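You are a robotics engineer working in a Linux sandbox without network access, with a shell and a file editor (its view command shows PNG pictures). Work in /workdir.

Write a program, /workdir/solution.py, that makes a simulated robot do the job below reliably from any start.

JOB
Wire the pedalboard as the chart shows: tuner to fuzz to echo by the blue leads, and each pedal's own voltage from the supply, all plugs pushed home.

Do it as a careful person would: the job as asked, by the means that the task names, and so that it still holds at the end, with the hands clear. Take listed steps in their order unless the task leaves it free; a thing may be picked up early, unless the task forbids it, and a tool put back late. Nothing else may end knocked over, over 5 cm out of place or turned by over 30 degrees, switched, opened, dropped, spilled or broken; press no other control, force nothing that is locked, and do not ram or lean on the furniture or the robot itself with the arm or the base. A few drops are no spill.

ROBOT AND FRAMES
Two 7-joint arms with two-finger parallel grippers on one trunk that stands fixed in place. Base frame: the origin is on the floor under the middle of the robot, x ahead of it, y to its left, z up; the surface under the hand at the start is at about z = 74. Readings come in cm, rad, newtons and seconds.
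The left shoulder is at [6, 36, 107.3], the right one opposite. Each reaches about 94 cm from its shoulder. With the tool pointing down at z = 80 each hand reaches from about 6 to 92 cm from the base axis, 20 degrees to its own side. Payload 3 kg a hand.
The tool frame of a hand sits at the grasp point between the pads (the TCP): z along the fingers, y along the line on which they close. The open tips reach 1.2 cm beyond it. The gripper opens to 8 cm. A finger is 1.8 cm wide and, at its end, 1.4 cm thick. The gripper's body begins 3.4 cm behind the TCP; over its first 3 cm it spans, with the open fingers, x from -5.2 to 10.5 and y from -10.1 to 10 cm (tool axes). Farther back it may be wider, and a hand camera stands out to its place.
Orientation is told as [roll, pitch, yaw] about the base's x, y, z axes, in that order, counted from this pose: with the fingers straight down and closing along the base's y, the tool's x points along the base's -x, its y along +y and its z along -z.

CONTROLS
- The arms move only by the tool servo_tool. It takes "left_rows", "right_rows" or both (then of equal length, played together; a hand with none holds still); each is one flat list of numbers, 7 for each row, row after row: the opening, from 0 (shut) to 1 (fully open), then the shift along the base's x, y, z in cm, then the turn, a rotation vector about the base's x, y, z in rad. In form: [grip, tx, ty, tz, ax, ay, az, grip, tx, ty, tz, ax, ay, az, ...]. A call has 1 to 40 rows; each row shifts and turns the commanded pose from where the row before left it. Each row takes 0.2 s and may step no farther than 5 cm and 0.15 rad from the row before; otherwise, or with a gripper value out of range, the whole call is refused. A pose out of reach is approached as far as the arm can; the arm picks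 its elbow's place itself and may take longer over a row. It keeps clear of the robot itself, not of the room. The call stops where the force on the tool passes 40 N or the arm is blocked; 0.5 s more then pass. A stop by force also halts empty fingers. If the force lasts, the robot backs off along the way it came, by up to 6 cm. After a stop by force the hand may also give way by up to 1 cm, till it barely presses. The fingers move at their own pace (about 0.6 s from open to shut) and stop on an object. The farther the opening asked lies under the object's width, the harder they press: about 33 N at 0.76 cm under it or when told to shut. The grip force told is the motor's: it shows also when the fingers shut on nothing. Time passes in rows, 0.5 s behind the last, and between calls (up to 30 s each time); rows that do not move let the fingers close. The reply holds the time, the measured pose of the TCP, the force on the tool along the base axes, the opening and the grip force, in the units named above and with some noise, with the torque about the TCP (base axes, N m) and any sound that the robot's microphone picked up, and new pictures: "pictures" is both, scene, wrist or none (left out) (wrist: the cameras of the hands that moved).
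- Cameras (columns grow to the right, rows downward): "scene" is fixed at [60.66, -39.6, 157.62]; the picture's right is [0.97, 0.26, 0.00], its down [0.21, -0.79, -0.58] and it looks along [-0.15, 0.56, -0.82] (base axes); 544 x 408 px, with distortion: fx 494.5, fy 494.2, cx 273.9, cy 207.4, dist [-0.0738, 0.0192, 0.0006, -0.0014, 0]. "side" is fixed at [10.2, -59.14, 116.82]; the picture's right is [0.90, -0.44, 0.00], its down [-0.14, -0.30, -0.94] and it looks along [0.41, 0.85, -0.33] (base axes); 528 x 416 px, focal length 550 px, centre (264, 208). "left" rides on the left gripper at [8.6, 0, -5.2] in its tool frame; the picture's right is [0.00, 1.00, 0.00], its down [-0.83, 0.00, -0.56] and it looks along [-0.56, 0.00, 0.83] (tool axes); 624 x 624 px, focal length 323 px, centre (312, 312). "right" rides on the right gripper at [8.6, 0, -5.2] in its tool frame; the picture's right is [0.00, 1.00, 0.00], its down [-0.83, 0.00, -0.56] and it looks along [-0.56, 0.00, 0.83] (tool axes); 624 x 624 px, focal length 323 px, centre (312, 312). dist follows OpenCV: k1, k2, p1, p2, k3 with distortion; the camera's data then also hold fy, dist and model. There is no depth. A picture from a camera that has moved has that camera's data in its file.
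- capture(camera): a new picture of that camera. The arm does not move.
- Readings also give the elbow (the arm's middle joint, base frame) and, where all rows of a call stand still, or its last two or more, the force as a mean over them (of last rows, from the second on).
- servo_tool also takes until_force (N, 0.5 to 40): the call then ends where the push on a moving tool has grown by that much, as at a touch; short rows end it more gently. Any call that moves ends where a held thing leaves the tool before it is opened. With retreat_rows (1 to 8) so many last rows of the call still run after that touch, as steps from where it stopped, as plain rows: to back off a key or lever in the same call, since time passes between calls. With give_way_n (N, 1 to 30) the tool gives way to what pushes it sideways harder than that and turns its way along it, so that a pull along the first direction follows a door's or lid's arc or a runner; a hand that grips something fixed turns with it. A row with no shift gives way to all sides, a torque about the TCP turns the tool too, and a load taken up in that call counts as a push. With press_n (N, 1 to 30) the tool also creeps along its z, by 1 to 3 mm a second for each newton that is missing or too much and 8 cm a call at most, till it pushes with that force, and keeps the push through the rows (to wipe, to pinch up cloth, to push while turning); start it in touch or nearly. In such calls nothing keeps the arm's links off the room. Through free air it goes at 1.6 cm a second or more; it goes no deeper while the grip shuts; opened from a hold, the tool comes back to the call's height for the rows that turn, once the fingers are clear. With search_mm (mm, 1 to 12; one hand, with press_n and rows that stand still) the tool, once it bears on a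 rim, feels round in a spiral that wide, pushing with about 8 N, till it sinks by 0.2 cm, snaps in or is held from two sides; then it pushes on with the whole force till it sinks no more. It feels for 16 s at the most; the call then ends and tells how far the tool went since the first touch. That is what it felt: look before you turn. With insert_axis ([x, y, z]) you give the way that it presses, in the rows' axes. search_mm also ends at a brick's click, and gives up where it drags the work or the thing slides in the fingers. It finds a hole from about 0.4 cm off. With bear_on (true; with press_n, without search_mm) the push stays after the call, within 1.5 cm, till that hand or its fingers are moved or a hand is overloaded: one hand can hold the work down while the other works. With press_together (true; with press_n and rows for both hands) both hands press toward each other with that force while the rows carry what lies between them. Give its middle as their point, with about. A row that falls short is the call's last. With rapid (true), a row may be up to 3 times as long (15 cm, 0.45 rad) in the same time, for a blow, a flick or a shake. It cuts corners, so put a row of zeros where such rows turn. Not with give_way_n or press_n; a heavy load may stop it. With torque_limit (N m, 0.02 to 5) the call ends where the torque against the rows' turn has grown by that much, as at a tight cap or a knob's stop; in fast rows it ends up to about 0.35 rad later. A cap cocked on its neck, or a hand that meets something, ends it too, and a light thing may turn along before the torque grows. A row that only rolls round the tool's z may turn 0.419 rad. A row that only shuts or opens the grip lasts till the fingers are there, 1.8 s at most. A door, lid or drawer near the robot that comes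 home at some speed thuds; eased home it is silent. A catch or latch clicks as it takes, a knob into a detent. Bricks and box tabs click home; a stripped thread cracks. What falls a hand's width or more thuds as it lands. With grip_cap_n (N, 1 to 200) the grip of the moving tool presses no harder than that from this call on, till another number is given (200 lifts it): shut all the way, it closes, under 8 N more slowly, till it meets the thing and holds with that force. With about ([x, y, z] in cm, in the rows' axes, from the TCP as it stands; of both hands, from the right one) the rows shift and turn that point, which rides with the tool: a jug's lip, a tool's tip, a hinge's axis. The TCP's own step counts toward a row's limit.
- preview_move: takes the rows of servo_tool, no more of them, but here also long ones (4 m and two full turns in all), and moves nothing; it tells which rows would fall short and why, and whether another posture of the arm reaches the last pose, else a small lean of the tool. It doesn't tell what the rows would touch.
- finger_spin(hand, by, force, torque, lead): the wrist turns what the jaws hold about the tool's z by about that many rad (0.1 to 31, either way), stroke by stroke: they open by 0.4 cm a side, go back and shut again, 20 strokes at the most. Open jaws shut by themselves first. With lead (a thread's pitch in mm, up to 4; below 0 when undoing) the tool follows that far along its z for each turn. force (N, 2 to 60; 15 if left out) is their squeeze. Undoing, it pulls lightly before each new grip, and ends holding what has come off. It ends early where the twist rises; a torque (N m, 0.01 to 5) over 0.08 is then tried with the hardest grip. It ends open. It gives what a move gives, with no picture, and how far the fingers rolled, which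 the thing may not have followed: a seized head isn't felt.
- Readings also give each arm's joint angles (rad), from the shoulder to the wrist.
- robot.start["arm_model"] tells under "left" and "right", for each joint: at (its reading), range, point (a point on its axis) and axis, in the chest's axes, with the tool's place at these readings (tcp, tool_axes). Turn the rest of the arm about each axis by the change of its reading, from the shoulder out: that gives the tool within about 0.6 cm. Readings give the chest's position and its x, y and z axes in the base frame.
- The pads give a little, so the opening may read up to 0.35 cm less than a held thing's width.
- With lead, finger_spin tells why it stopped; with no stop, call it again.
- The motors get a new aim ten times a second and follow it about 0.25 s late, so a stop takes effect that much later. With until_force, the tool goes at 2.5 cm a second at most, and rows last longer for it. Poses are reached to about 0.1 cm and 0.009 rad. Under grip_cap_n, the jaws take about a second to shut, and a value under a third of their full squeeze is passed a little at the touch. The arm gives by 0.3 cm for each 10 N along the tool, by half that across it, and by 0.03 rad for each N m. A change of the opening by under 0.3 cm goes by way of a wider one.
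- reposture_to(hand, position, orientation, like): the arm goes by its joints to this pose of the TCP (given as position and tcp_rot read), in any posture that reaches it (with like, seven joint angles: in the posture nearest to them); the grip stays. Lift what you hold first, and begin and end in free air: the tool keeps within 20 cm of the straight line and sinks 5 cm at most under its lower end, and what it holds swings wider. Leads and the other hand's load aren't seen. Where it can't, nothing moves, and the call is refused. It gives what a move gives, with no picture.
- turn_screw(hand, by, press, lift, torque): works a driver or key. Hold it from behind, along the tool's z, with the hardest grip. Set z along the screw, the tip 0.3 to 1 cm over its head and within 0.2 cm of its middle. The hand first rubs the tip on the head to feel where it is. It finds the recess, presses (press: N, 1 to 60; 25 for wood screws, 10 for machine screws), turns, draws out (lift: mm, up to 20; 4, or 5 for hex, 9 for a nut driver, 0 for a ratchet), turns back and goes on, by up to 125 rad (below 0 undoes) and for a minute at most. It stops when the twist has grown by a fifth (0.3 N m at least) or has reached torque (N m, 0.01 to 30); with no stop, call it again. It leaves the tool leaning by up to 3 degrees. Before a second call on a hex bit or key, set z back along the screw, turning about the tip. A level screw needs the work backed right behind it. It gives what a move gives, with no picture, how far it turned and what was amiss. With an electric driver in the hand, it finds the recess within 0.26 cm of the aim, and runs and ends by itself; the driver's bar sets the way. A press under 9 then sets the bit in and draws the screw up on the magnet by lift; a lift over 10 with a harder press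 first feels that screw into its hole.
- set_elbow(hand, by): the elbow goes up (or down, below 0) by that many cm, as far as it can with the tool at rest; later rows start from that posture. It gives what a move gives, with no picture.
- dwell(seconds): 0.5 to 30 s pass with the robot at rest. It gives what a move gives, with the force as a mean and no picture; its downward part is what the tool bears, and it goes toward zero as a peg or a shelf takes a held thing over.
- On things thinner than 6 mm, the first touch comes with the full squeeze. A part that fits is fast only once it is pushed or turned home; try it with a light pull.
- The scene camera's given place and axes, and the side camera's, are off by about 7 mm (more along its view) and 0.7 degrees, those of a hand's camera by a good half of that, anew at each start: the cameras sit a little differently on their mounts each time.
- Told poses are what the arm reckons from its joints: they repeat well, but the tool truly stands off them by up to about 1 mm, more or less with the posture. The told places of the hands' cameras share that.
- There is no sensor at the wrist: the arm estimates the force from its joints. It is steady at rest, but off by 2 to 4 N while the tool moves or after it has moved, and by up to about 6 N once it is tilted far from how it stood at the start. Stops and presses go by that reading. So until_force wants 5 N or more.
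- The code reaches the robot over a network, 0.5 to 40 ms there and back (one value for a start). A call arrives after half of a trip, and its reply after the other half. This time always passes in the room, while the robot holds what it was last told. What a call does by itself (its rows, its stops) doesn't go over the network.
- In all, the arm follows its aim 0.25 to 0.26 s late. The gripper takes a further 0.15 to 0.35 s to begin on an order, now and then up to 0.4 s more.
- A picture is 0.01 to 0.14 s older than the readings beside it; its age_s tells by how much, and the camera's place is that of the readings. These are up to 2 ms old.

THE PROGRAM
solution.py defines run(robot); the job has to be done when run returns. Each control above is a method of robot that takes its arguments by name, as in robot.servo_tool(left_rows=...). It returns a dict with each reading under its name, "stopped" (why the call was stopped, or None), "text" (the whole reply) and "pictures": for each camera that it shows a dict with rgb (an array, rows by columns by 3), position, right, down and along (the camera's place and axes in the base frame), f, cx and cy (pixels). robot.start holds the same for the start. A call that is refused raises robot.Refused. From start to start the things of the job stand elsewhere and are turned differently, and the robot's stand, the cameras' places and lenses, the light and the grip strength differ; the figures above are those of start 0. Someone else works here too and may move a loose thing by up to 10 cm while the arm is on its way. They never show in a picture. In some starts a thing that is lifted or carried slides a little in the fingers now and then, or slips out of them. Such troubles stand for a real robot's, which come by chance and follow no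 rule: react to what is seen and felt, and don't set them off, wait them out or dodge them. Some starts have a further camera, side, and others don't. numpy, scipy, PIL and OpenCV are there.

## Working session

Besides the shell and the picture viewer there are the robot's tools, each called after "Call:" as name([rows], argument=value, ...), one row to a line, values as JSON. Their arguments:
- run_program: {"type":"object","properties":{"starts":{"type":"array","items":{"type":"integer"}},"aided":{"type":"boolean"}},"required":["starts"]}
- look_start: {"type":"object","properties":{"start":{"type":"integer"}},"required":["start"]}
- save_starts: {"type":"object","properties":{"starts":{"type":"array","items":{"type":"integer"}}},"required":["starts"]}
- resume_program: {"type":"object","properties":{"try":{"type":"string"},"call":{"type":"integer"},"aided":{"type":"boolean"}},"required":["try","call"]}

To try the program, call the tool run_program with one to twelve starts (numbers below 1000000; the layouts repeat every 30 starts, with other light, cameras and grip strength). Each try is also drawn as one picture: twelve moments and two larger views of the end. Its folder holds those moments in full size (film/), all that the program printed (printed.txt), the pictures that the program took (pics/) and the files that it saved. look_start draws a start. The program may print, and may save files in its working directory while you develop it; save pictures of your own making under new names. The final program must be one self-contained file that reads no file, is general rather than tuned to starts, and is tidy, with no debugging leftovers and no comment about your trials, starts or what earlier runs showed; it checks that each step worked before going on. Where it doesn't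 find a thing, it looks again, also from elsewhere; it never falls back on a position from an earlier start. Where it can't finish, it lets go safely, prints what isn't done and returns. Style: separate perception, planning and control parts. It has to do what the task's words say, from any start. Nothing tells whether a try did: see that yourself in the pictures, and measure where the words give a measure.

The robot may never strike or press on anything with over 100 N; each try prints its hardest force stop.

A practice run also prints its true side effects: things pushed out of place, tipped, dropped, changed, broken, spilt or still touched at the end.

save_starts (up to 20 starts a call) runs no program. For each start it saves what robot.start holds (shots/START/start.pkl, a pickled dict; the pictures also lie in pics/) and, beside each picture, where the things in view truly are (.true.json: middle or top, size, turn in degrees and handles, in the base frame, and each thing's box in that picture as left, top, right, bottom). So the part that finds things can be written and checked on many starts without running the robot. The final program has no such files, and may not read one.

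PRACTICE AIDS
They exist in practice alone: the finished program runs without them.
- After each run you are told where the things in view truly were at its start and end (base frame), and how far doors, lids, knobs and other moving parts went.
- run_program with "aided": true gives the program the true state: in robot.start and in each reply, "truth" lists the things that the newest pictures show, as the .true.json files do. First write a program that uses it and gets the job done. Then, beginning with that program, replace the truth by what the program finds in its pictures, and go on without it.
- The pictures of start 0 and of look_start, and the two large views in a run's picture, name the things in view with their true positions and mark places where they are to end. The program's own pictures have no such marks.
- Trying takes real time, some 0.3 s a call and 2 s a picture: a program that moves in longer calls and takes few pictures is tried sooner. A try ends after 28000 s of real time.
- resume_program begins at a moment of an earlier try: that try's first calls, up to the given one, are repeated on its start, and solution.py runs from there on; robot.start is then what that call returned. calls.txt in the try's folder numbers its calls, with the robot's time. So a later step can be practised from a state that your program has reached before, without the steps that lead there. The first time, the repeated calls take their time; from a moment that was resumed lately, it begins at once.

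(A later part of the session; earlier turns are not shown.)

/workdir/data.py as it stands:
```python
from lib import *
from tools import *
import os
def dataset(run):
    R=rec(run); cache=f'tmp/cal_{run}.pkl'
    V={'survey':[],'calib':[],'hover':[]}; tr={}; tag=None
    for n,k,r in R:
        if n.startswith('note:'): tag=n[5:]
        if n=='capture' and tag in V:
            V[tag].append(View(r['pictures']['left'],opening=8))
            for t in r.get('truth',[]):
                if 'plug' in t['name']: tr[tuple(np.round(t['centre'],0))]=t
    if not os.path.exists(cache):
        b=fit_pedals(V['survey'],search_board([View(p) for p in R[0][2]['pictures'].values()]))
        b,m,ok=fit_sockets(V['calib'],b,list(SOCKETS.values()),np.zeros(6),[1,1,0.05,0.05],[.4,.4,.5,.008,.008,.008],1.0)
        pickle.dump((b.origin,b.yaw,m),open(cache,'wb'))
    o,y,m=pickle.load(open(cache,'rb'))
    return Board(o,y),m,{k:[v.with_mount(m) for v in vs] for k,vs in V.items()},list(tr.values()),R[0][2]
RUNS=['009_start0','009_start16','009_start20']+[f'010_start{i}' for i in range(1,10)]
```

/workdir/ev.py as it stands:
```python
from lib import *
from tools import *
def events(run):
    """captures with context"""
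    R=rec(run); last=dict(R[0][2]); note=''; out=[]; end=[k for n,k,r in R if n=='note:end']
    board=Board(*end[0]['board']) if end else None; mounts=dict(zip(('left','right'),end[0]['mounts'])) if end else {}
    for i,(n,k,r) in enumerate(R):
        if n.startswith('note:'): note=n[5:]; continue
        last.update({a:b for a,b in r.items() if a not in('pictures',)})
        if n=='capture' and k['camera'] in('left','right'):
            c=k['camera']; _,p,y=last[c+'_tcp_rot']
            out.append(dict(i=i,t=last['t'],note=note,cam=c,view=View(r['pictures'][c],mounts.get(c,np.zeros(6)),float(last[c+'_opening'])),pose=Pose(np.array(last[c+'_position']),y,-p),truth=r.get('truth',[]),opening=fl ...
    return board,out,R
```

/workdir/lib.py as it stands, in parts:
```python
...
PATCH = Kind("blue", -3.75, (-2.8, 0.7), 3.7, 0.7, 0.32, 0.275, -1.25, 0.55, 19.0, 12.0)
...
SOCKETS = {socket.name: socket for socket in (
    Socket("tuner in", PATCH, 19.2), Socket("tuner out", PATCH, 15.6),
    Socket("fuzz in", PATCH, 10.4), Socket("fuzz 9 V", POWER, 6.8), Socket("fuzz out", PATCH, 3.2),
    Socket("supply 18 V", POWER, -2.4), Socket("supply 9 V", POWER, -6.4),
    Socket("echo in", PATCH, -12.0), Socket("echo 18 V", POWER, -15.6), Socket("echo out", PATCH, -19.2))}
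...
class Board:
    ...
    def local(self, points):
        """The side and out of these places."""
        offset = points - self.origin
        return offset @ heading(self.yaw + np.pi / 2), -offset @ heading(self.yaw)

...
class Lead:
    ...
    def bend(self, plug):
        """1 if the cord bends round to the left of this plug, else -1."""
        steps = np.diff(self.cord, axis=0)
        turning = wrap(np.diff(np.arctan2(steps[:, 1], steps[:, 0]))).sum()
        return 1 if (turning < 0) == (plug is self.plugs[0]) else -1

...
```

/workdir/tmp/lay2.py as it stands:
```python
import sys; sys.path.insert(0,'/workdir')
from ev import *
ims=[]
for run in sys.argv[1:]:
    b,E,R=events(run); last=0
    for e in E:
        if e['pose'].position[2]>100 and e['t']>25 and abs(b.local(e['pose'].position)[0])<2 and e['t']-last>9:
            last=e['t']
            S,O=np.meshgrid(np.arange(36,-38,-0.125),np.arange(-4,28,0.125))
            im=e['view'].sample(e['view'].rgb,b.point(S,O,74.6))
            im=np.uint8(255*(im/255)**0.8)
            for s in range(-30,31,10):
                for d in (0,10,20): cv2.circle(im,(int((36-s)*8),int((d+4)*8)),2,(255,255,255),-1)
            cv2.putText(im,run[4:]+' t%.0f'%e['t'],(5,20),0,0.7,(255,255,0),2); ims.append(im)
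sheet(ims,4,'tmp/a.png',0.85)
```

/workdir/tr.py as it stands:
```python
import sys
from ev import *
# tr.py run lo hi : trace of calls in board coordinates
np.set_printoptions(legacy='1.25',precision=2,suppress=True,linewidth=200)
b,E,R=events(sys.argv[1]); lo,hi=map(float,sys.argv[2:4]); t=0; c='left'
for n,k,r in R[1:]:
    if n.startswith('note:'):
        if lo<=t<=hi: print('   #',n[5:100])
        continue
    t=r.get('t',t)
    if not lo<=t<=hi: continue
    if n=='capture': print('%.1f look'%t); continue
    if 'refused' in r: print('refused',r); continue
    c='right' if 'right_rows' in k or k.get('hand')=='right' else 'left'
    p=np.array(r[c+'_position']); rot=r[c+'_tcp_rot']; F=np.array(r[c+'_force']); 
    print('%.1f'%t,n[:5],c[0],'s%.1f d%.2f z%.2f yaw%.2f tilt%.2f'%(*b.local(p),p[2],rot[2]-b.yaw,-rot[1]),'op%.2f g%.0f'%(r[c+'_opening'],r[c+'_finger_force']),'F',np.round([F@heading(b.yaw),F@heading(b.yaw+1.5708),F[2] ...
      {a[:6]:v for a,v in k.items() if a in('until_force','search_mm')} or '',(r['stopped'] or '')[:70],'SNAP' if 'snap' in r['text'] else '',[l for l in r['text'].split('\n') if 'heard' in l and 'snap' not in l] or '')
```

View /workdir/tmp/a.png

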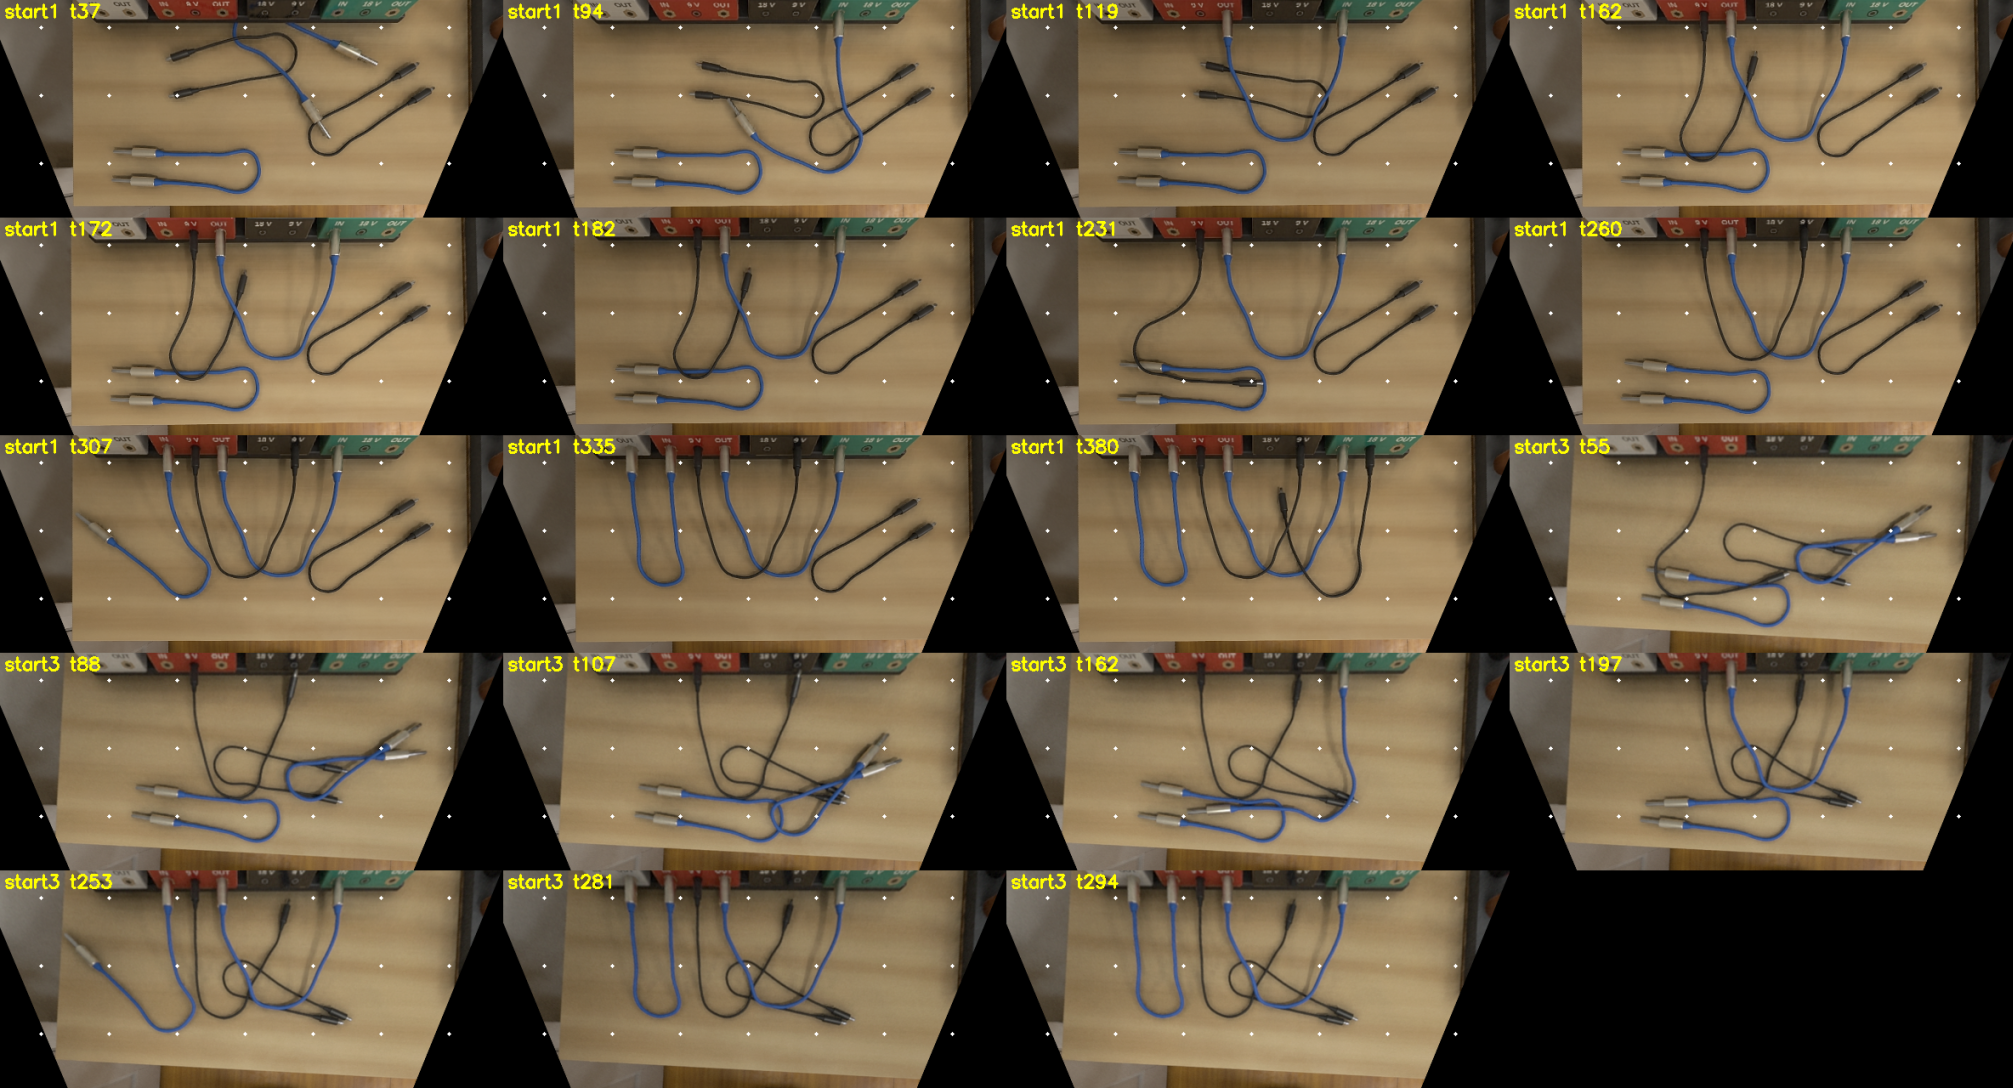

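```bash
cd /workdir && python tr.py 016_start1 60 92; echo; python tr.py 016_start1 160 182;  echo; python tr.py 016_start1 378 390; echo; python tr.py 016_start3 55 88; python v.py 016_start1:65,67,70,74,164,174,381 016_start3:57,72,73,81 scale=0.75 cols=4
```

```text
60.8 servo l s-6.0 d7.91 z112.08 yaw-0.00 tilt-0.00 op1.26 g33 F [-2  0 -1]    
64.5 servo l s-6.0 d10.98 z81.02 yaw0.00 tilt-0.00 op1.26 g32 F [1 0 0]    
65.9 servo l s-12.0 d12.50 z80.28 yaw-0.00 tilt-0.00 op1.26 g33 F [0 1 1]    
65.9 look
67.1 servo l s-12.0 d12.49 z79.44 yaw-0.00 tilt-0.02 op1.26 g34 F [0 0 0]    
67.1 look
   #   hold [-2.36 -0.06  0.77 -0.08  0.42]
69.2 servo l s-12.0 d6.63 z78.98 yaw0.01 tilt-0.07 op1.26 g33 F [0 2 0]    
71.8 servo l s-12.0 d4.62 z78.92 yaw-0.00 tilt-0.08 op1.26 g33 F [-2  0  0] {'until_': 19.0} stopped in row 11 (left hand): the force on the tool changed by as muc  
   #   push False 1.81
73.4 servo l s-11.9 d6.67 z80.99 yaw0.01 tilt-0.08 op1.26 g33 F [ 0  0 -1]    
74.5 servo l s-12.0 d12.43 z80.31 yaw-0.00 tilt-0.08 op1.26 g33 F [ 0 -1  0]    
74.5 look
76.7 servo l s-12.0 d6.90 z78.94 yaw-0.00 tilt-0.08 op1.26 g33 F [1 0 2]    
89.7 servo l s-11.9 d1.62 z78.09 yaw0.01 tilt-0.08 op1.26 g33 F [-3  1  2] {'search': 4} stopped in row 5 (left hand): it sank and bears again, or is held from SNAP 
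   #   push True -1.43
91.2 servo l s-11.9 d1.61 z78.09 yaw0.00 tilt-0.09 op2.16 g0 F [0 1 2]    

160.9 servo l s6.8 d2.05 z86.92 yaw0.00 tilt0.01 op1.84 g0 F [-1 -2  1]    
162.4 servo l s-0.0 d12.05 z100.98 yaw0.00 tilt-0.14 op7.99 g0 F [-1  0  1]    
162.4 look
   # Taking a black plug to supply 9 V with the left hand.
165.1 servo l s-0.9 d1.50 z87.07 yaw-0.24 tilt-0.01 op1.76 g0 F [-1  0  1]    
165.1 look
167.1 servo l s0.6 d6.12 z79.99 yaw-0.11 tilt-0.00 op1.94 g0 F [1 1 0]    
169.2 servo l s0.5 d5.93 z78.62 yaw-0.11 tilt-0.00 op1.94 g0 F [-2 -1  3] {'until_': 8.0} stopped in row 8 (left hand): the force on the tool changed by as much  
   # Trouble: something is in the way of the fingers
170.8 servo l s0.5 d6.08 z86.90 yaw-0.11 tilt-0.00 op1.94 g0 F [-1  0  0]    
172.1 servo l s0.1 d11.93 z100.97 yaw0.00 tilt-0.14 op7.99 g0 F [ 0 -1  0]    
172.1 look
   # Taking a black plug to supply 9 V with the left hand.
174.6 servo l s1.8 d1.30 z87.01 yaw0.26 tilt-0.01 op3.56 g0 F [0 0 0]    
174.6 look
176.6 servo l s0.3 d6.02 z80.03 yaw0.23 tilt0.14 op3.02 g0 F [0 1 0]    
178.8 servo l s0.3 d5.94 z78.49 yaw0.23 tilt0.15 op3.02 g1 F [-2  1  5] {'until_': 8.0} stopped in row 8 (left hand): the force on the tool changed by as much  
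   # Trouble: something is in the way of the fingers
180.3 servo l s0.4 d5.96 z86.83 yaw0.23 tilt0.14 op3.02 g0 F [ 0  0 -1]    
181.8 servo l s0.0 d12.02 z100.96 yaw-0.00 tilt-0.15 op7.99 g0 F [-1 -1  0]    
181.8 look
   # Laying the lead in fuzz 9 V again with the left hand.

379.5 servo l s0.1 d11.97 z100.97 yaw-0.01 tilt-0.15 op7.99 g0 F [ 1 -1  0]    
379.5 look
   # Taking a black plug to supply 18 V with the left hand.
382.1 servo l s-5.0 d1.40 z86.99 yaw-0.06 tilt-0.00 op2.70 g0 F [0 0 0]    
382.1 look
383.7 servo l s-4.6 d5.95 z80.06 yaw-0.06 tilt0.00 op2.70 g0 F [0 0 1]    
387.3 servo l s-4.6 d5.80 z75.96 yaw-0.06 tilt0.01 op2.70 g0 F [2 0 4] {'until_': 8.0} stopped in row 15 (left hand): the force on the tool changed by as muc  
   # Trouble: something is in the way of the fingers
   # end

55.3 servo l s-0.0 d11.98 z100.98 yaw0.00 tilt-0.15 op8.00 g0 F [ 0 -1 -2]    
55.3 look
   # Taking a black plug to supply 9 V with the left hand.
59.7 servo l s-6.0 d20.11 z87.11 yaw-2.18 tilt-0.00 op5.09 g0 F [-1 -2 -1]    
59.7 look
62.1 servo l s-1.3 d17.43 z79.98 yaw-1.34 tilt0.00 op2.69 g0 F [ 0 -2 -2]    
65.7 servo l s-1.3 d17.46 z75.58 yaw-1.34 tilt0.00 op2.69 g0 F [ 0 -1  0] {'until_': 8.0} stopped in row 14 (left hand): the force on the tool changed by as muc  
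66.4 servo l s-1.3 d17.46 z75.59 yaw-1.34 tilt0.00 op2.69 g0 F [ 0 -1 -1]    
67.5 servo l s-1.3 d17.45 z75.69 yaw-1.34 tilt-0.00 op0.96 g22 F [ 0 -1  2]    
69.1 servo l s-1.2 d17.52 z86.93 yaw-1.34 tilt0.00 op0.96 g22 F [-2 -2 -4]    
71.6 servo l s-6.4 d12.42 z86.97 yaw-0.00 tilt-0.01 op0.96 g22 F [-1 -1 -1]    
72.9 servo l s-6.4 d12.47 z80.34 yaw0.00 tilt-0.00 op0.96 g22 F [ 1 -1  0]    
72.9 look
75.3 servo l s-6.4 d3.99 z78.40 yaw0.00 tilt0.16 op0.96 g22 F [-1  0 -1]    
77.8 servo l s-6.4 d1.43 z78.17 yaw-0.00 tilt0.15 op1.02 g22 F [-9  0 -3] {'until_': 15.0}   
   #   push False -0.8
79.3 servo l s-6.3 d1.44 z78.17 yaw-0.00 tilt0.15 op1.82 g0 F [ 0 -1 -1]    
80.9 servo l s-6.4 d1.15 z87.22 yaw-0.00 tilt0.16 op1.82 g0 F [ 0 -1 -2]    
   # Pushing the plug in supply 9 V home with the left hand.
82.3 servo l s-6.4 d0.82 z87.03 yaw-0.00 tilt0.00 op1.92 g0 F [ 0 -1 -2]    
83.4 servo l s-6.5 d0.89 z81.27 yaw0.00 tilt-0.00 op1.89 g0 F [-6 -2  1]    
84.7 servo l s-6.4 d0.87 z80.88 yaw0.00 tilt-0.00 op1.92 g0 F [-3  1  0] {'until_': 8.0} stopped in row 4 (left hand): the force on the tool changed by as much  
   # Trouble: something is in the way of the fingers
86.0 servo l s-6.3 d0.83 z87.09 yaw-0.00 tilt-0.00 op1.92 g0 F [-1 -1 -3]    
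87.5 servo l s-0.1 d12.09 z100.96 yaw0.00 tilt-0.14 op8.00 g0 F [-1 -2 -1]    
87.5 look
   # Drawing a lead into the open with the left hand.
```

View /workdir/tmp/a.png

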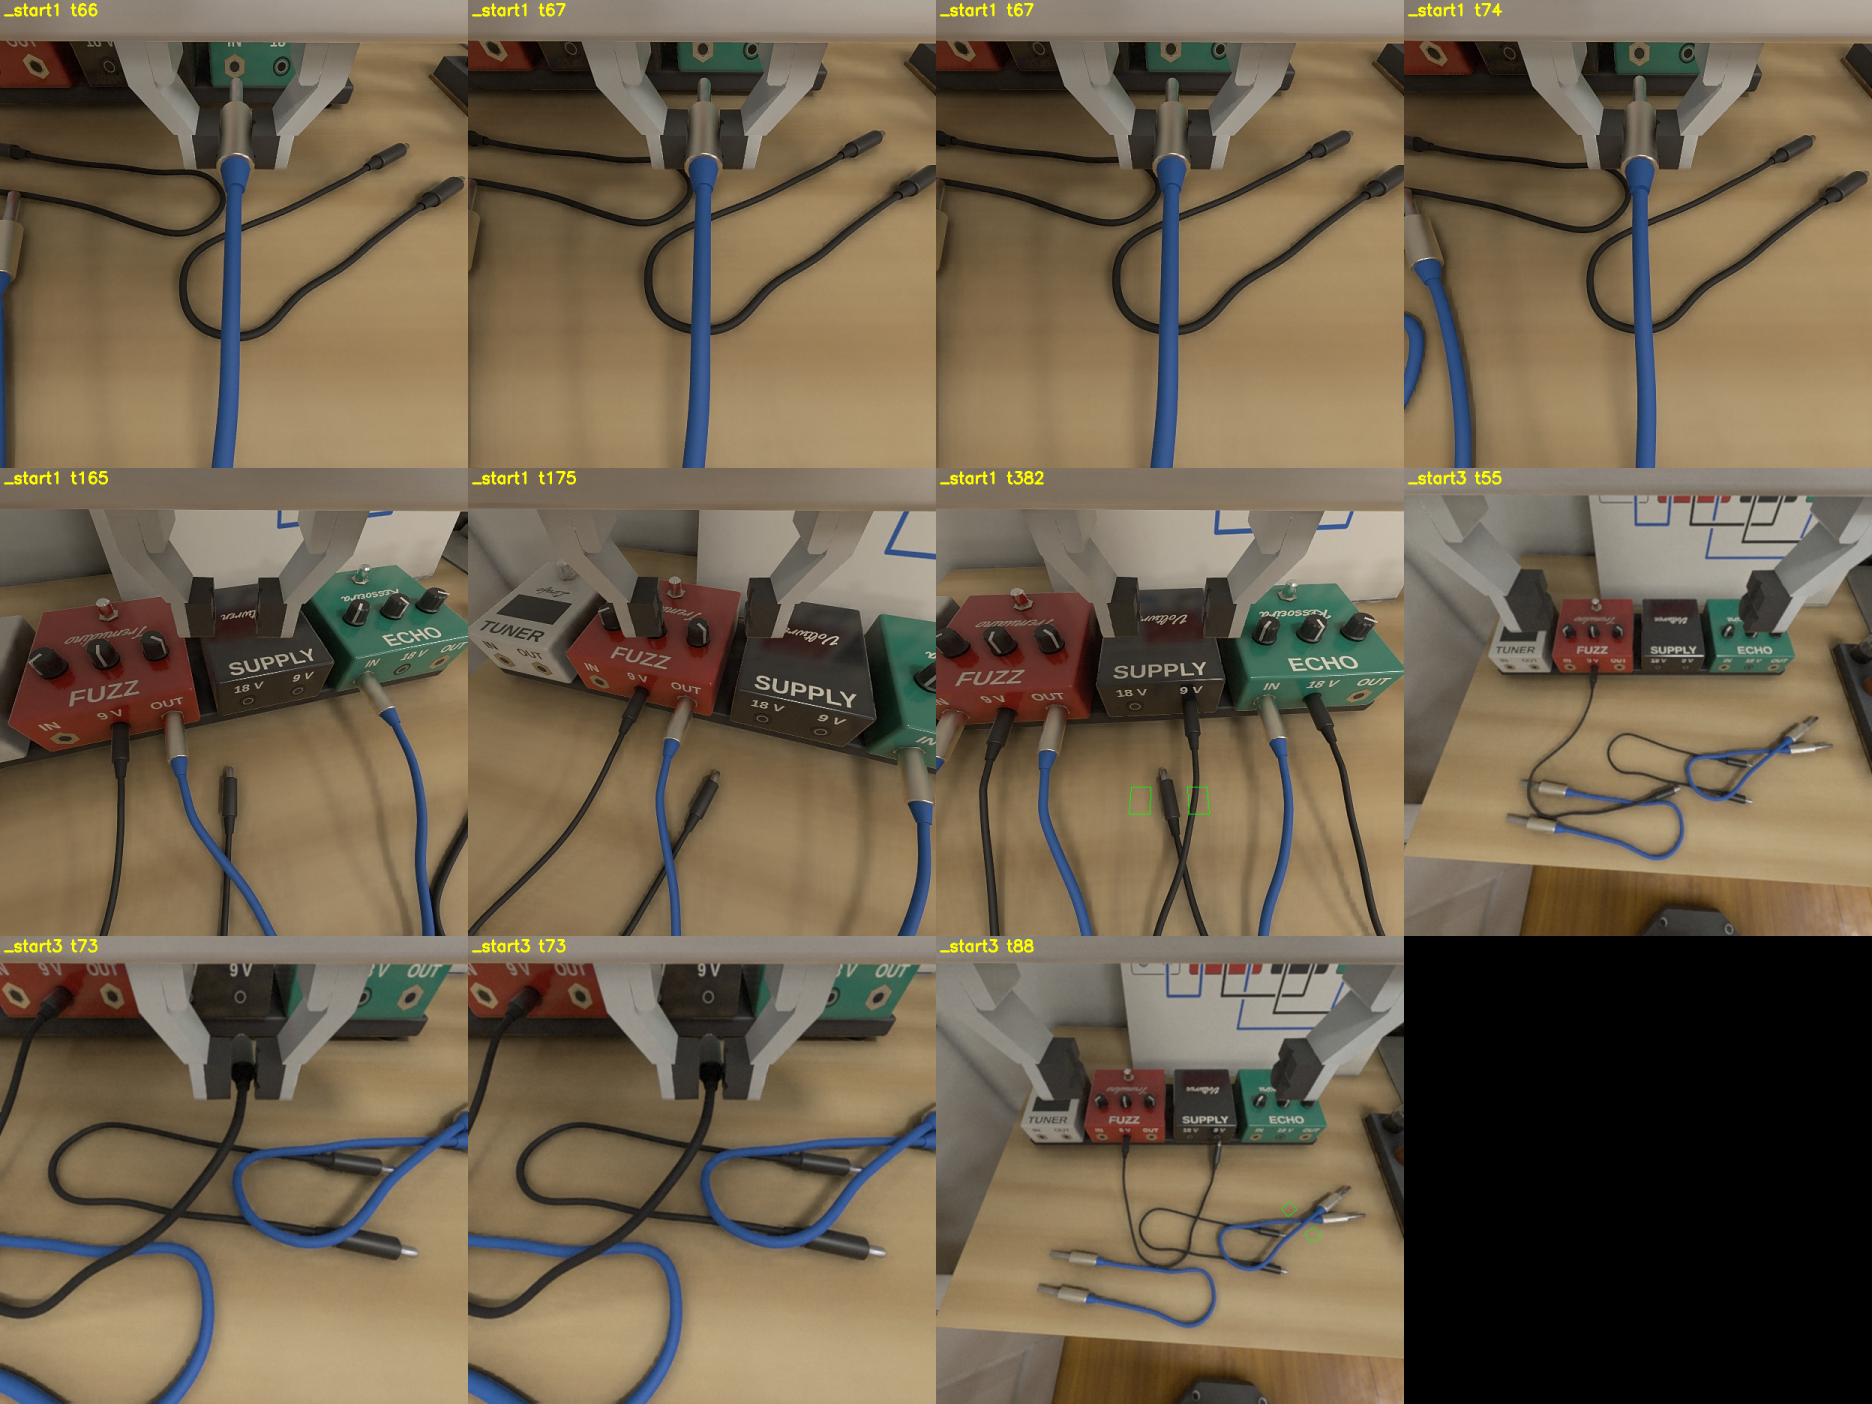

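```bash
cd /workdir && python tmp/lay2.py 016_start4 016_start5 016_start6
```

```text
(no output)
```

View /workdir/tmp/a.png

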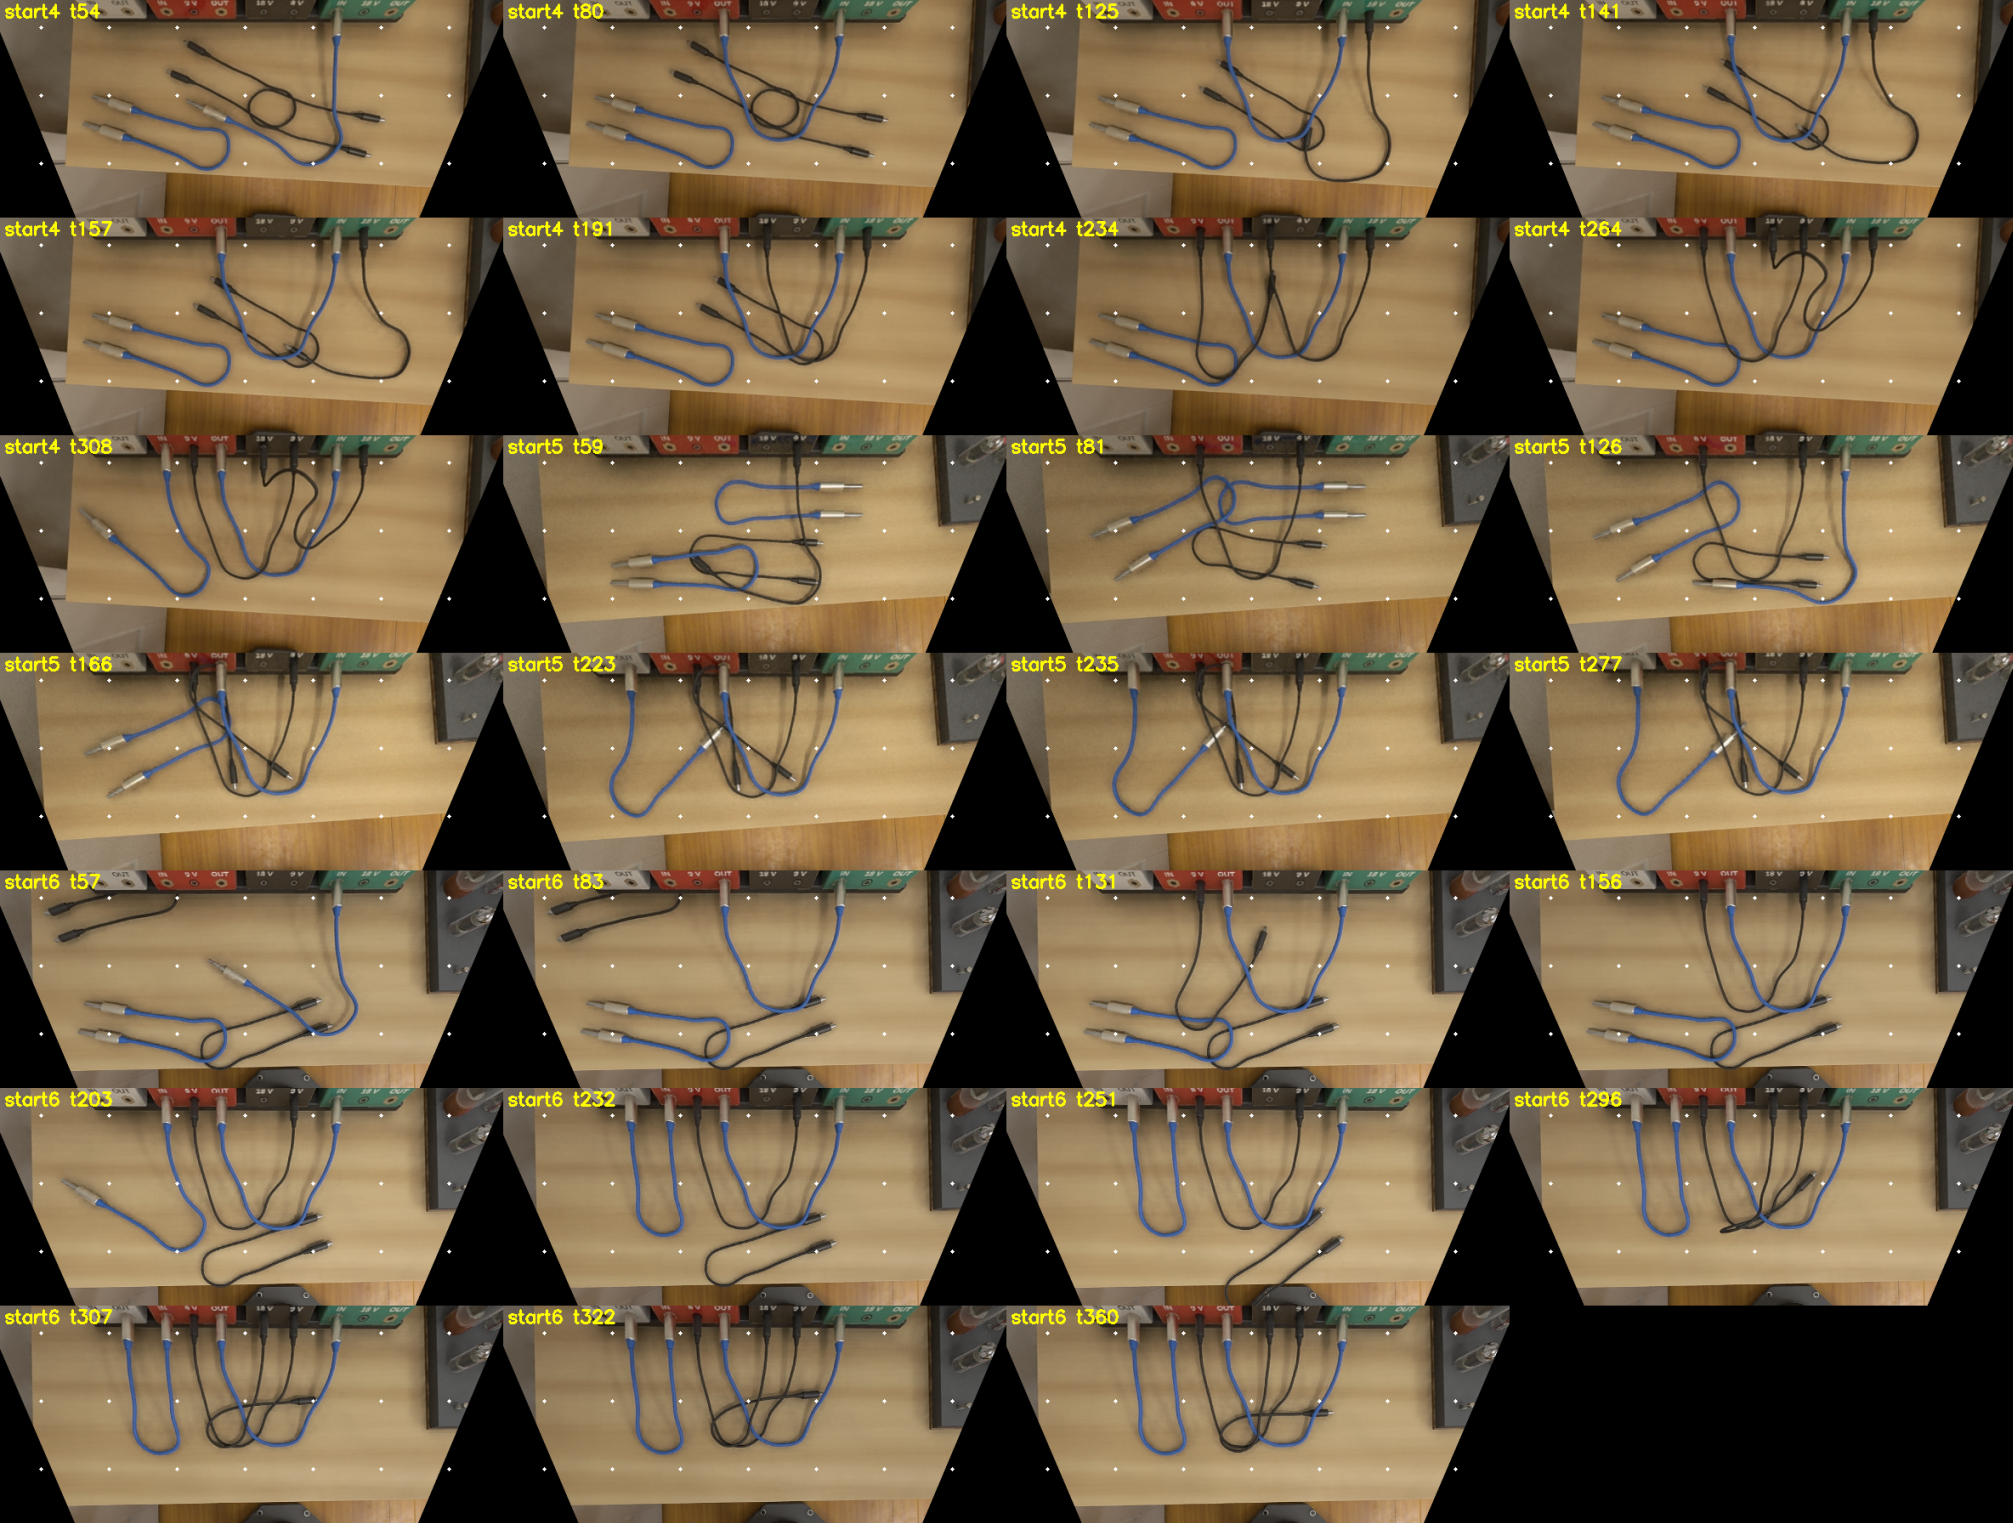

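```bash
cd /workdir
cat > tmp/land.py <<'E'
import sys; sys.path.insert(0,'/workdir')
from rp import *
for run in sys.argv[1:]:
    b,E,R=events(run); target=None; land=None; prev=None; t=0
    for i,(n,k,r) in enumerate(R[1:],1):
        if n.startswith('note:Taking'): target=[s for s in SOCKETS.values() if ' to '+s.name+' with' in n][0]; land=None
        if n.startswith('note:Laying'): target=[s for s in SOCKETS.values() if ' in '+s.name+' again' in n][0]; land=None
        if not r or 'left_position' not in r: 
            if n=='capture' and land and prev[2]>100 and prev[2]<103:
                name='patch plug' if target.kind is PATCH else 'power plug'
                tr=[x for x in r['truth'] if x['name']==name] if r.get('truth') and 'name' in r['truth'][0] else []
                print(run[2:],'t%.0f'%t,target.name,'off %.1f'%(land-target.side),['%.1f,%.1f,%.1f'%(b.local(np.array(x['middle']))[0]-target.side,b.local(np.array(x['middle']))[1],x['middle'][2]-74) for x in tr if x['middle'][2]<77]); land=None
            continue
        p=np.array(r['left_position']); t=r['t']
        if prev is not None and prev[2]>110 and p[2]<82: land=b.local(p)[0]
        if n=='capture' and land is not None and 100<p[2]<103:
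            name='patch plug' if target.kind is PATCH else 'power plug'
            tr=[x for x in r['truth'] if x['name']==name]
            print(run[2:],'t%.0f'%t,target.name,'off %.1f'%(land-target.side),['%.1f,%.1f,%.1f'%(b.local(np.array(x['middle']))[0]-target.side,b.local(np.array(x['middle']))[1],x['middle'][2]-74) for x in tr if x['middle'][2]<77]); land=None
        prev=p
E
python - <<'E'
from ev import *
b,E,R=events('016_start1'); print(E[10]['truth'][:3]); print(R[E[10]['i']][2].keys())
E
python tmp/land.py 014_start0 014_start2 014_start7 015_start0 015_start2 015_start9 016_start{0,1,3,4,5,6}
```

```text
[{'name': 'blue patch lead', 'centre': [49.8, 21.6, 74.3], 'corners': [[47.4, 16.1, 74.3], [52.3, 16.1, 74.3], [52.3, 29.2, 74.7], [48.1, 29.4, 74.7]], 'top_z': 74.7}, {'name': 'patch plug', 'centre': [48.3, 33.0, 74.7], 'size': [1.4, 1.4, 7.2], 'yaw': -3.0, 'tilt': 90, 'foot_top_z': [74.0, 75.4]}, {'name': 'patch plug', 'centre': [52.5, 32.8, 74.7], 'size': [1.4, 1.4, 7.2], 'yaw': -3.0, 'tilt': 90, 'foot_top_z': [74.0, 75.4]}]
dict_keys(['stopped', 'text', 'taken', 'truth', 'pictures', 'real'])Traceback (most recent call last):
  File "/workdir/tmp/land.py", line 12, in <module>
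    print(run[2:],'t%.0f'%t,target.name,'off %.1f'%(land-target.side),['%.1f,%.1f,%.1f'%(b.local(np.array(x['middle']))[0]-target.side,b.local(np.array(x['middle']))[1],x['middle'][2]-74) for x in tr if x['middle'][2]<77]); land=None
                                                                                                                                                                                                           ~^^^^^^^^^^
KeyError: 'middle'
```

```bash
cd /workdir && cat > tmp/land.py <<'E'
import sys; sys.path.insert(0,'/workdir')
from rp import *
for run in sys.argv[1:]:
    b,E,R=events(run); target=None; land=None; prev=None; t=0; at=None
    def free(r):
        name='patch plug' if target.kind is PATCH else 'power plug'
        return [(np.array(x['centre']),x) for x in r['truth'] if x['name']==name and x['centre'][2]<77]
    for i,(n,k,r) in enumerate(R[1:],1):
        if n.startswith('note:Taking'): target=[s for s in SOCKETS.values() if ' to '+s.name+' with' in n][0]; land=None
        if n.startswith('note:Laying'): target=[s for s in SOCKETS.values() if ' in '+s.name+' again' in n][0]; land=None
        if not r: continue
        if n=='capture' and land is not None and 100<prev[2]<103:
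            c=[(b.local(p),p[2],x) for p,x in free(r)]
            print(run[1:3],run[9:],'t%.0f'%t,target.name,'off %.1f:'%(land-target.side),['%.1f,%.1f,z%.1f,y%d'%(s-target.side,d,z-74,(x['yaw']+90-np.degrees(b.yaw)+90)%180-90) for (s,d),z,x in c]); land=None
        if 'left_position' in r:
            p=np.array(r['left_position']); t=r['t']
            if prev is not None and prev[2]>110 and p[2]<82: land=b.local(p)[0]
            prev=p
E
python tmp/land.py 014_start0 014_start2 014_start7 015_start0 015_start2 015_start9 016_start{0,1,3,4,5,6}
```

```text
14 0 t118 fuzz out off -17.0: ['8.0,21.4,z0.7,y-70', '9.6,17.7,z0.7,y-70', '-9.8,17.3,z0.7,y-67', '-0.1,11.7,z1.0,y2']
14 0 t168 fuzz out off -23.0: ['7.3,24.5,z0.7,y-59', '9.7,17.8,z0.7,y-69', '-12.6,17.9,z0.7,y-71', '0.1,12.1,z1.0,y14']
14 0 t209 fuzz out off -15.0: ['7.0,24.3,z0.7,y-50', '10.2,18.1,z0.7,y-61', '-6.1,6.1,z0.8,y-31']
14 0 t250 fuzz out off 17.0: ['7.0,24.7,z0.7,y-50', '11.7,14.8,z0.7,y-73', '26.6,22.7,z-1.8,y11']
14 2 t53 echo in off 7.0: ['35.5,22.3,z0.7,y82', '35.0,18.2,z0.7,y82', '13.4,12.6,z0.7,y62']
14 7 t107 fuzz out off -9.1: ['8.0,21.4,z0.7,y-63', '9.9,17.7,z0.7,y-63', '-0.2,12.2,z1.2,y5', '-14.1,14.2,z0.7,y-36']
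14 7 t142 fuzz out off -17.0: ['7.9,21.4,z0.7,y-62', '9.9,17.7,z0.7,y-63', '-9.9,15.0,z0.7,y73']
14 7 t203 supply 18 V off -11.1: ['19.4,11.5,z0.6,y-83', '19.8,7.4,z0.6,y-83', '-11.1,7.3,z0.6,y-26']
14 7 t245 supply 18 V off -15.0: ['19.4,11.5,z0.6,y-83', '19.8,7.4,z0.6,y-83', '-18.7,8.0,z0.6,y-50']
15 0 t62 fuzz out off 7.5: ['6.5,18.7,z0.8,y-82', '8.5,16.5,z0.8,y-73', '18.1,12.2,z0.7,y54']
15 0 t126 supply 9 V off -7.4: ['-14.9,7.6,z0.6,y-13', '-7.6,11.8,z0.5,y-51', '-10.4,15.4,z0.6,y-53']
15 0 t182 supply 18 V off -10.4: ['-11.5,7.7,z0.6,y-33']
15 2 t54 echo in off 5.9: ['35.6,22.3,z0.7,y82', '35.1,18.1,z0.7,y82', '13.6,13.3,z0.7,y64']
15 2 t120 supply 9 V off 10.5: ['14.6,6.8,z0.6,y28', '-6.4,16.0,z0.6,y66', '-5.6,17.4,z0.6,y78']
15 2 t178 fuzz in off 7.5: ['14.5,12.1,z0.7,y62']
15 2 t258 echo 18 V off 10.5: ['10.8,7.3,z0.7,y7']
15 9 t56 echo in off 6.0: ['36.7,15.7,z0.7,y58', '34.4,12.6,z0.7,y57', '9.9,17.3,z0.8,y29']
15 9 t140 fuzz 9 V off -6.0: ['-3.2,12.1,z0.7,y31', '-16.4,15.4,z0.6,y74', '-16.1,17.9,z0.6,y82']
15 9 t193 fuzz in off 6.0: ['14.2,11.8,z0.7,y60']
15 9 t252 echo 18 V off 10.6: ['11.9,14.0,z0.6,y0']
16 0 t61 echo in off 7.6: ['23.1,21.4,z0.7,y-71', '24.5,17.4,z0.7,y-66', '12.9,16.8,z1.1,y68']
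16 0 t138 fuzz 9 V off -8.9: ['-10.0,14.1,z0.8,y-41', '-21.1,12.1,z0.5,y-53', '-23.5,15.5,z0.6,y-53']
16 0 t211 supply 18 V off -10.5: ['-5.5,9.7,z0.6,y30']
16 0 t307 fuzz in off 6.2: ['12.1,10.5,z0.7,y53']
16 1 t94 echo in off 6.0: ['27.9,22.8,z0.7,y87', '27.8,18.6,z0.7,y87', '12.8,13.5,z0.7,y35']
16 1 t162 fuzz 9 V off -6.0: ['-6.4,5.7,z0.6,y-14', '-30.0,6.4,z0.6,y-57', '-32.3,9.9,z0.5,y-57']
16 1 t231 fuzz 9 V off -9.0: ['-6.4,20.4,z0.6,y89', '-30.0,6.4,z0.6,y-57', '-32.3,9.9,z0.5,y-57']
16 1 t307 fuzz in off 4.5: ['11.7,10.1,z0.7,y51']
16 1 t380 echo 18 V off 9.0: ['11.1,5.9,z0.6,y8']
16 3 t55 fuzz 9 V off -4.4: ['-9.9,17.1,z0.6,y-71', '-19.8,13.1,z0.6,y78', '-18.8,17.5,z0.6,y75']
16 3 t162 echo in off 9.0: ['25.0,20.5,z0.7,y80', '24.5,16.2,z0.7,y78', '17.7,19.3,z0.7,y-85']
16 3 t253 fuzz in off 6.0: ['13.2,8.1,z0.7,y44']
16 4 t54 echo in off 10.4: ['32.3,15.3,z0.7,y71', '31.0,11.3,z0.7,y71', '17.3,12.4,z0.7,y64']
16 4 t125 echo 18 V off 6.0: ['21.4,9.8,z0.6,y61', '19.0,5.9,z0.6,y58', '7.3,15.9,z0.6,y-9']
16 4 t234 fuzz 9 V off -9.0: ['-9.7,5.9,z0.6,y-7']
16 4 t308 fuzz in off 4.5: ['11.2,9.2,z0.7,y48']
16 5 t59 supply 9 V off 12.0: ['13.3,15.0,z0.6,y48', '-2.4,11.7,z0.5,y87', '-2.1,17.4,z0.6,y83']
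16 5 t126 echo in off 7.5: ['29.0,15.5,z0.7,y-59', '32.2,9.8,z0.7,y-68', '17.4,17.8,z0.7,y87']
16 5 t223 tuner out off -2.9: ['-10.7,7.7,z0.7,y-42']
16 5 t277 tuner out off -11.9: ['-11.7,8.8,z0.7,y-46']
16 6 t57 echo in off 7.5: ['33.0,20.3,z0.7,y80', '32.1,16.2,z0.7,y80', '14.4,10.9,z0.7,y59']
16 6 t131 fuzz 9 V off -6.1: ['-8.1,6.2,z0.6,y-19', '-16.1,15.3,z0.6,y-71', '-17.6,19.4,z0.6,y-70']
16 6 t203 fuzz in off 9.0: ['13.5,11.4,z0.7,y59']
16 6 t296 supply 18 V off -10.5: ['-5.0,9.9,z0.6,y-44']
16 6 t360 supply 18 V off -6.1: ['-7.5,11.7,z0.7,y-85']
```

```bash
cd /workdir && cat tools.py | head -40; cat t12.py; ls shots | tr '\n' ' '; cat plot_layouts.py | head -30
```

```text
import pickle, json, glob, numpy as np, cv2
from PIL import Image
def start(i): return pickle.load(open(f'/workdir/shots/{i}/start.pkl','rb'))
def truth(i):
    out={}
    for f in sorted(glob.glob(f'/workdir/shots/{i}/pics/*.true.json')):
        for t in json.load(open(f))['things']:
            out[(t['name'],tuple(t.get('centre',t.get('top',[]))))]=t
    return list(out.values())
def sheet(ims,cols,path,scale=1):
    h=max(i.shape[0] for i in ims); w=max(i.shape[1] for i in ims)
    rows=(len(ims)+cols-1)//cols
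    S=np.zeros((rows*h,cols*w,3),np.uint8)
    for k,im in enumerate(ims):
        if im.ndim==2: im=np.dstack([im]*3)
        S[k//cols*h:k//cols*h+im.shape[0],k%cols*w:k%cols*w+im.shape[1]]=im
    if scale!=1: S=cv2.resize(S,None,fx=scale,fy=scale,interpolation=cv2.INTER_AREA if scale<1 else cv2.INTER_CUBIC)
    Image.fromarray(S).save(path)
def load(run,name):
    d=pickle.load(open(f'/workdir/runs/{run}/{name}.pkl','rb')); return d
def pic(run,name):
    d=load(run,name); return list(d['r']['pictures'].values())[0]
def rec(run):
    out=[]
    f=open((glob.glob(f'/workdir/runs/{run}*/rec.pkl') or [run])[0],'rb')
    while True:
        try: out.append(pickle.load(f))
        except EOFError: return out
from data import *
import time,sys
class Fake:
    Refused=KeyError
    def __init__(s,st): s.start=st
def setpose(job,arm,pose):
    k=arm.kinematics; q=k.posture_for(arm.read('joint angles'),arm.pose,[pose])
    for p in glide(arm.pose,pose,3,0.15): q=k.settle(q,p)
    job.readings.update({arm.side+'_joint angles':q,arm.side+'_position':pose.position,arm.side+'_tcp_rot':[0,-pose.tilt,pose.yaw]})
if __name__=='__main__':
  np.set_printoptions(legacy='1.25')
  for run in RUNS:
    b,m,V,T,s=dataset(run); job=Job(Fake(s)); job.board=b; job.room=Room(V['survey'],b)
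    setpose(job,job.right,Pose(np.array([42,-32,111.]),0.)); setpose(job,job.left,Pose(b.point(0,12,101),b.yaw,-0.15))
    t=time.time(); sc=job.scene(V['survey'][1],b.point([-38,38],[[0],[30]],0),1.0); t1=time.time()
    leads=[l for kind in (PATCH,POWER) for l in find_loose_leads(sc.ground,[p for p in sc.plugs if p.kind is kind])]; t2=time.time()
    opts=list(first_steps(sc,leads,CHART)); t3=time.time(); arm,g,p=job.choose(opts); t4=time.time()
    print(run[4:],[(l.kind.name[:3],len(l.plugs)) for l in leads if len(l.plugs)!=2],arm.side,'at %.0f,%.0f yaw %.1f tilt %.2f cost %.1f'%(*b.local(g.pose.position),g.pose.yaw-b.yaw,g.pose.tilt,g.cost),
      (p.plug.kind.name,p.socket.name,round(p.landing),p.lead.bend(p.plug)) if isinstance(p,Step) else ('haul',p.shift.round()),np.diff([t,t1,t2,t3,t4]).round(1))
    if len(sys.argv)>1 and run.split('start')[1] in sys.argv[1:]:
      for l in leads:
        print('     ',l.kind.name,[(np.round(b.local(p.middle)).astype(int).tolist(),[round(g.cost,1) for g in plug_grasps(sc,p)[:1]]) for p in l.plugs],[(w[0].name,round(pairing_cost(sc,leads,l,w),1),[round(landings(sc,l,bd,*ww)[0][0],1) for ww in (w,w[::-1]) for bd in(1,-1)]) for w in CHART if w[0].kind is l.kind])
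0 1 10 11 12 13 14 15 16 17 18 19 2 20 21 22 23 24 25 26 27 28 29 3 4 5 6 7 8 9 from tools import *
ims=[]
for i in range(30):
    T=truth(i); im=np.full((300,380,3),255,np.uint8)
    P=lambda x,y:(int((52-y)*5),int((88-x)*5))
    for t in T:
        n=t['name']
        if 'corners' in t:
            cv2.polylines(im,[np.array([P(*c[:2]) for c in t['corners']])],True,(170,170,255) if 'blue' in n else (180,180,180),1)
        elif 'plug' in n:
            a=np.radians(t['yaw']+90); c=np.array(t['centre'][:2]); d=np.array([np.cos(a),np.sin(a)])*t['size'][2]/2
            col=(0,0,255) if 'patch' in n else (0,0,0)
            cv2.line(im,P(*(c-d)),P(*(c+d)),col,int(t['size'][0]*4)); cv2.circle(im,P(*(c+d)),3,(255,0,0),-1)
            if t['centre'][2]>74.8 or abs(t['tilt']-90)>3: cv2.putText(im,f"{t['centre'][2]:.1f}/{t['tilt']}",P(*c),0,0.4,(255,0,255),1)
        elif 'size' in t:
            cv2.polylines(im,[np.int32([P(*p) for p in cv2.boxPoints((t['centre'][:2],t['size'][:2],t['yaw']))])],True,(0,150,0),1)
        elif 'lever' in n:
            cv2.circle(im,P(*t['handles'][0][:2]),4,(200,100,0),-1)
    cv2.putText(im,str(i),(5,20),0,0.7,(0,0,0),2); cv2.rectangle(im,(0,0),(379,299),(0,0,0),1)
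    ims.append(im)
    print(i,len([t for t in T if 'plug' in t['name']]),[t['pivot'] for t in T if 'lever' in t['name']],[t['centre'] for t in T if t['name']=='rectifier valve'])
sheet(ims,5,'tmp/a.png')
```

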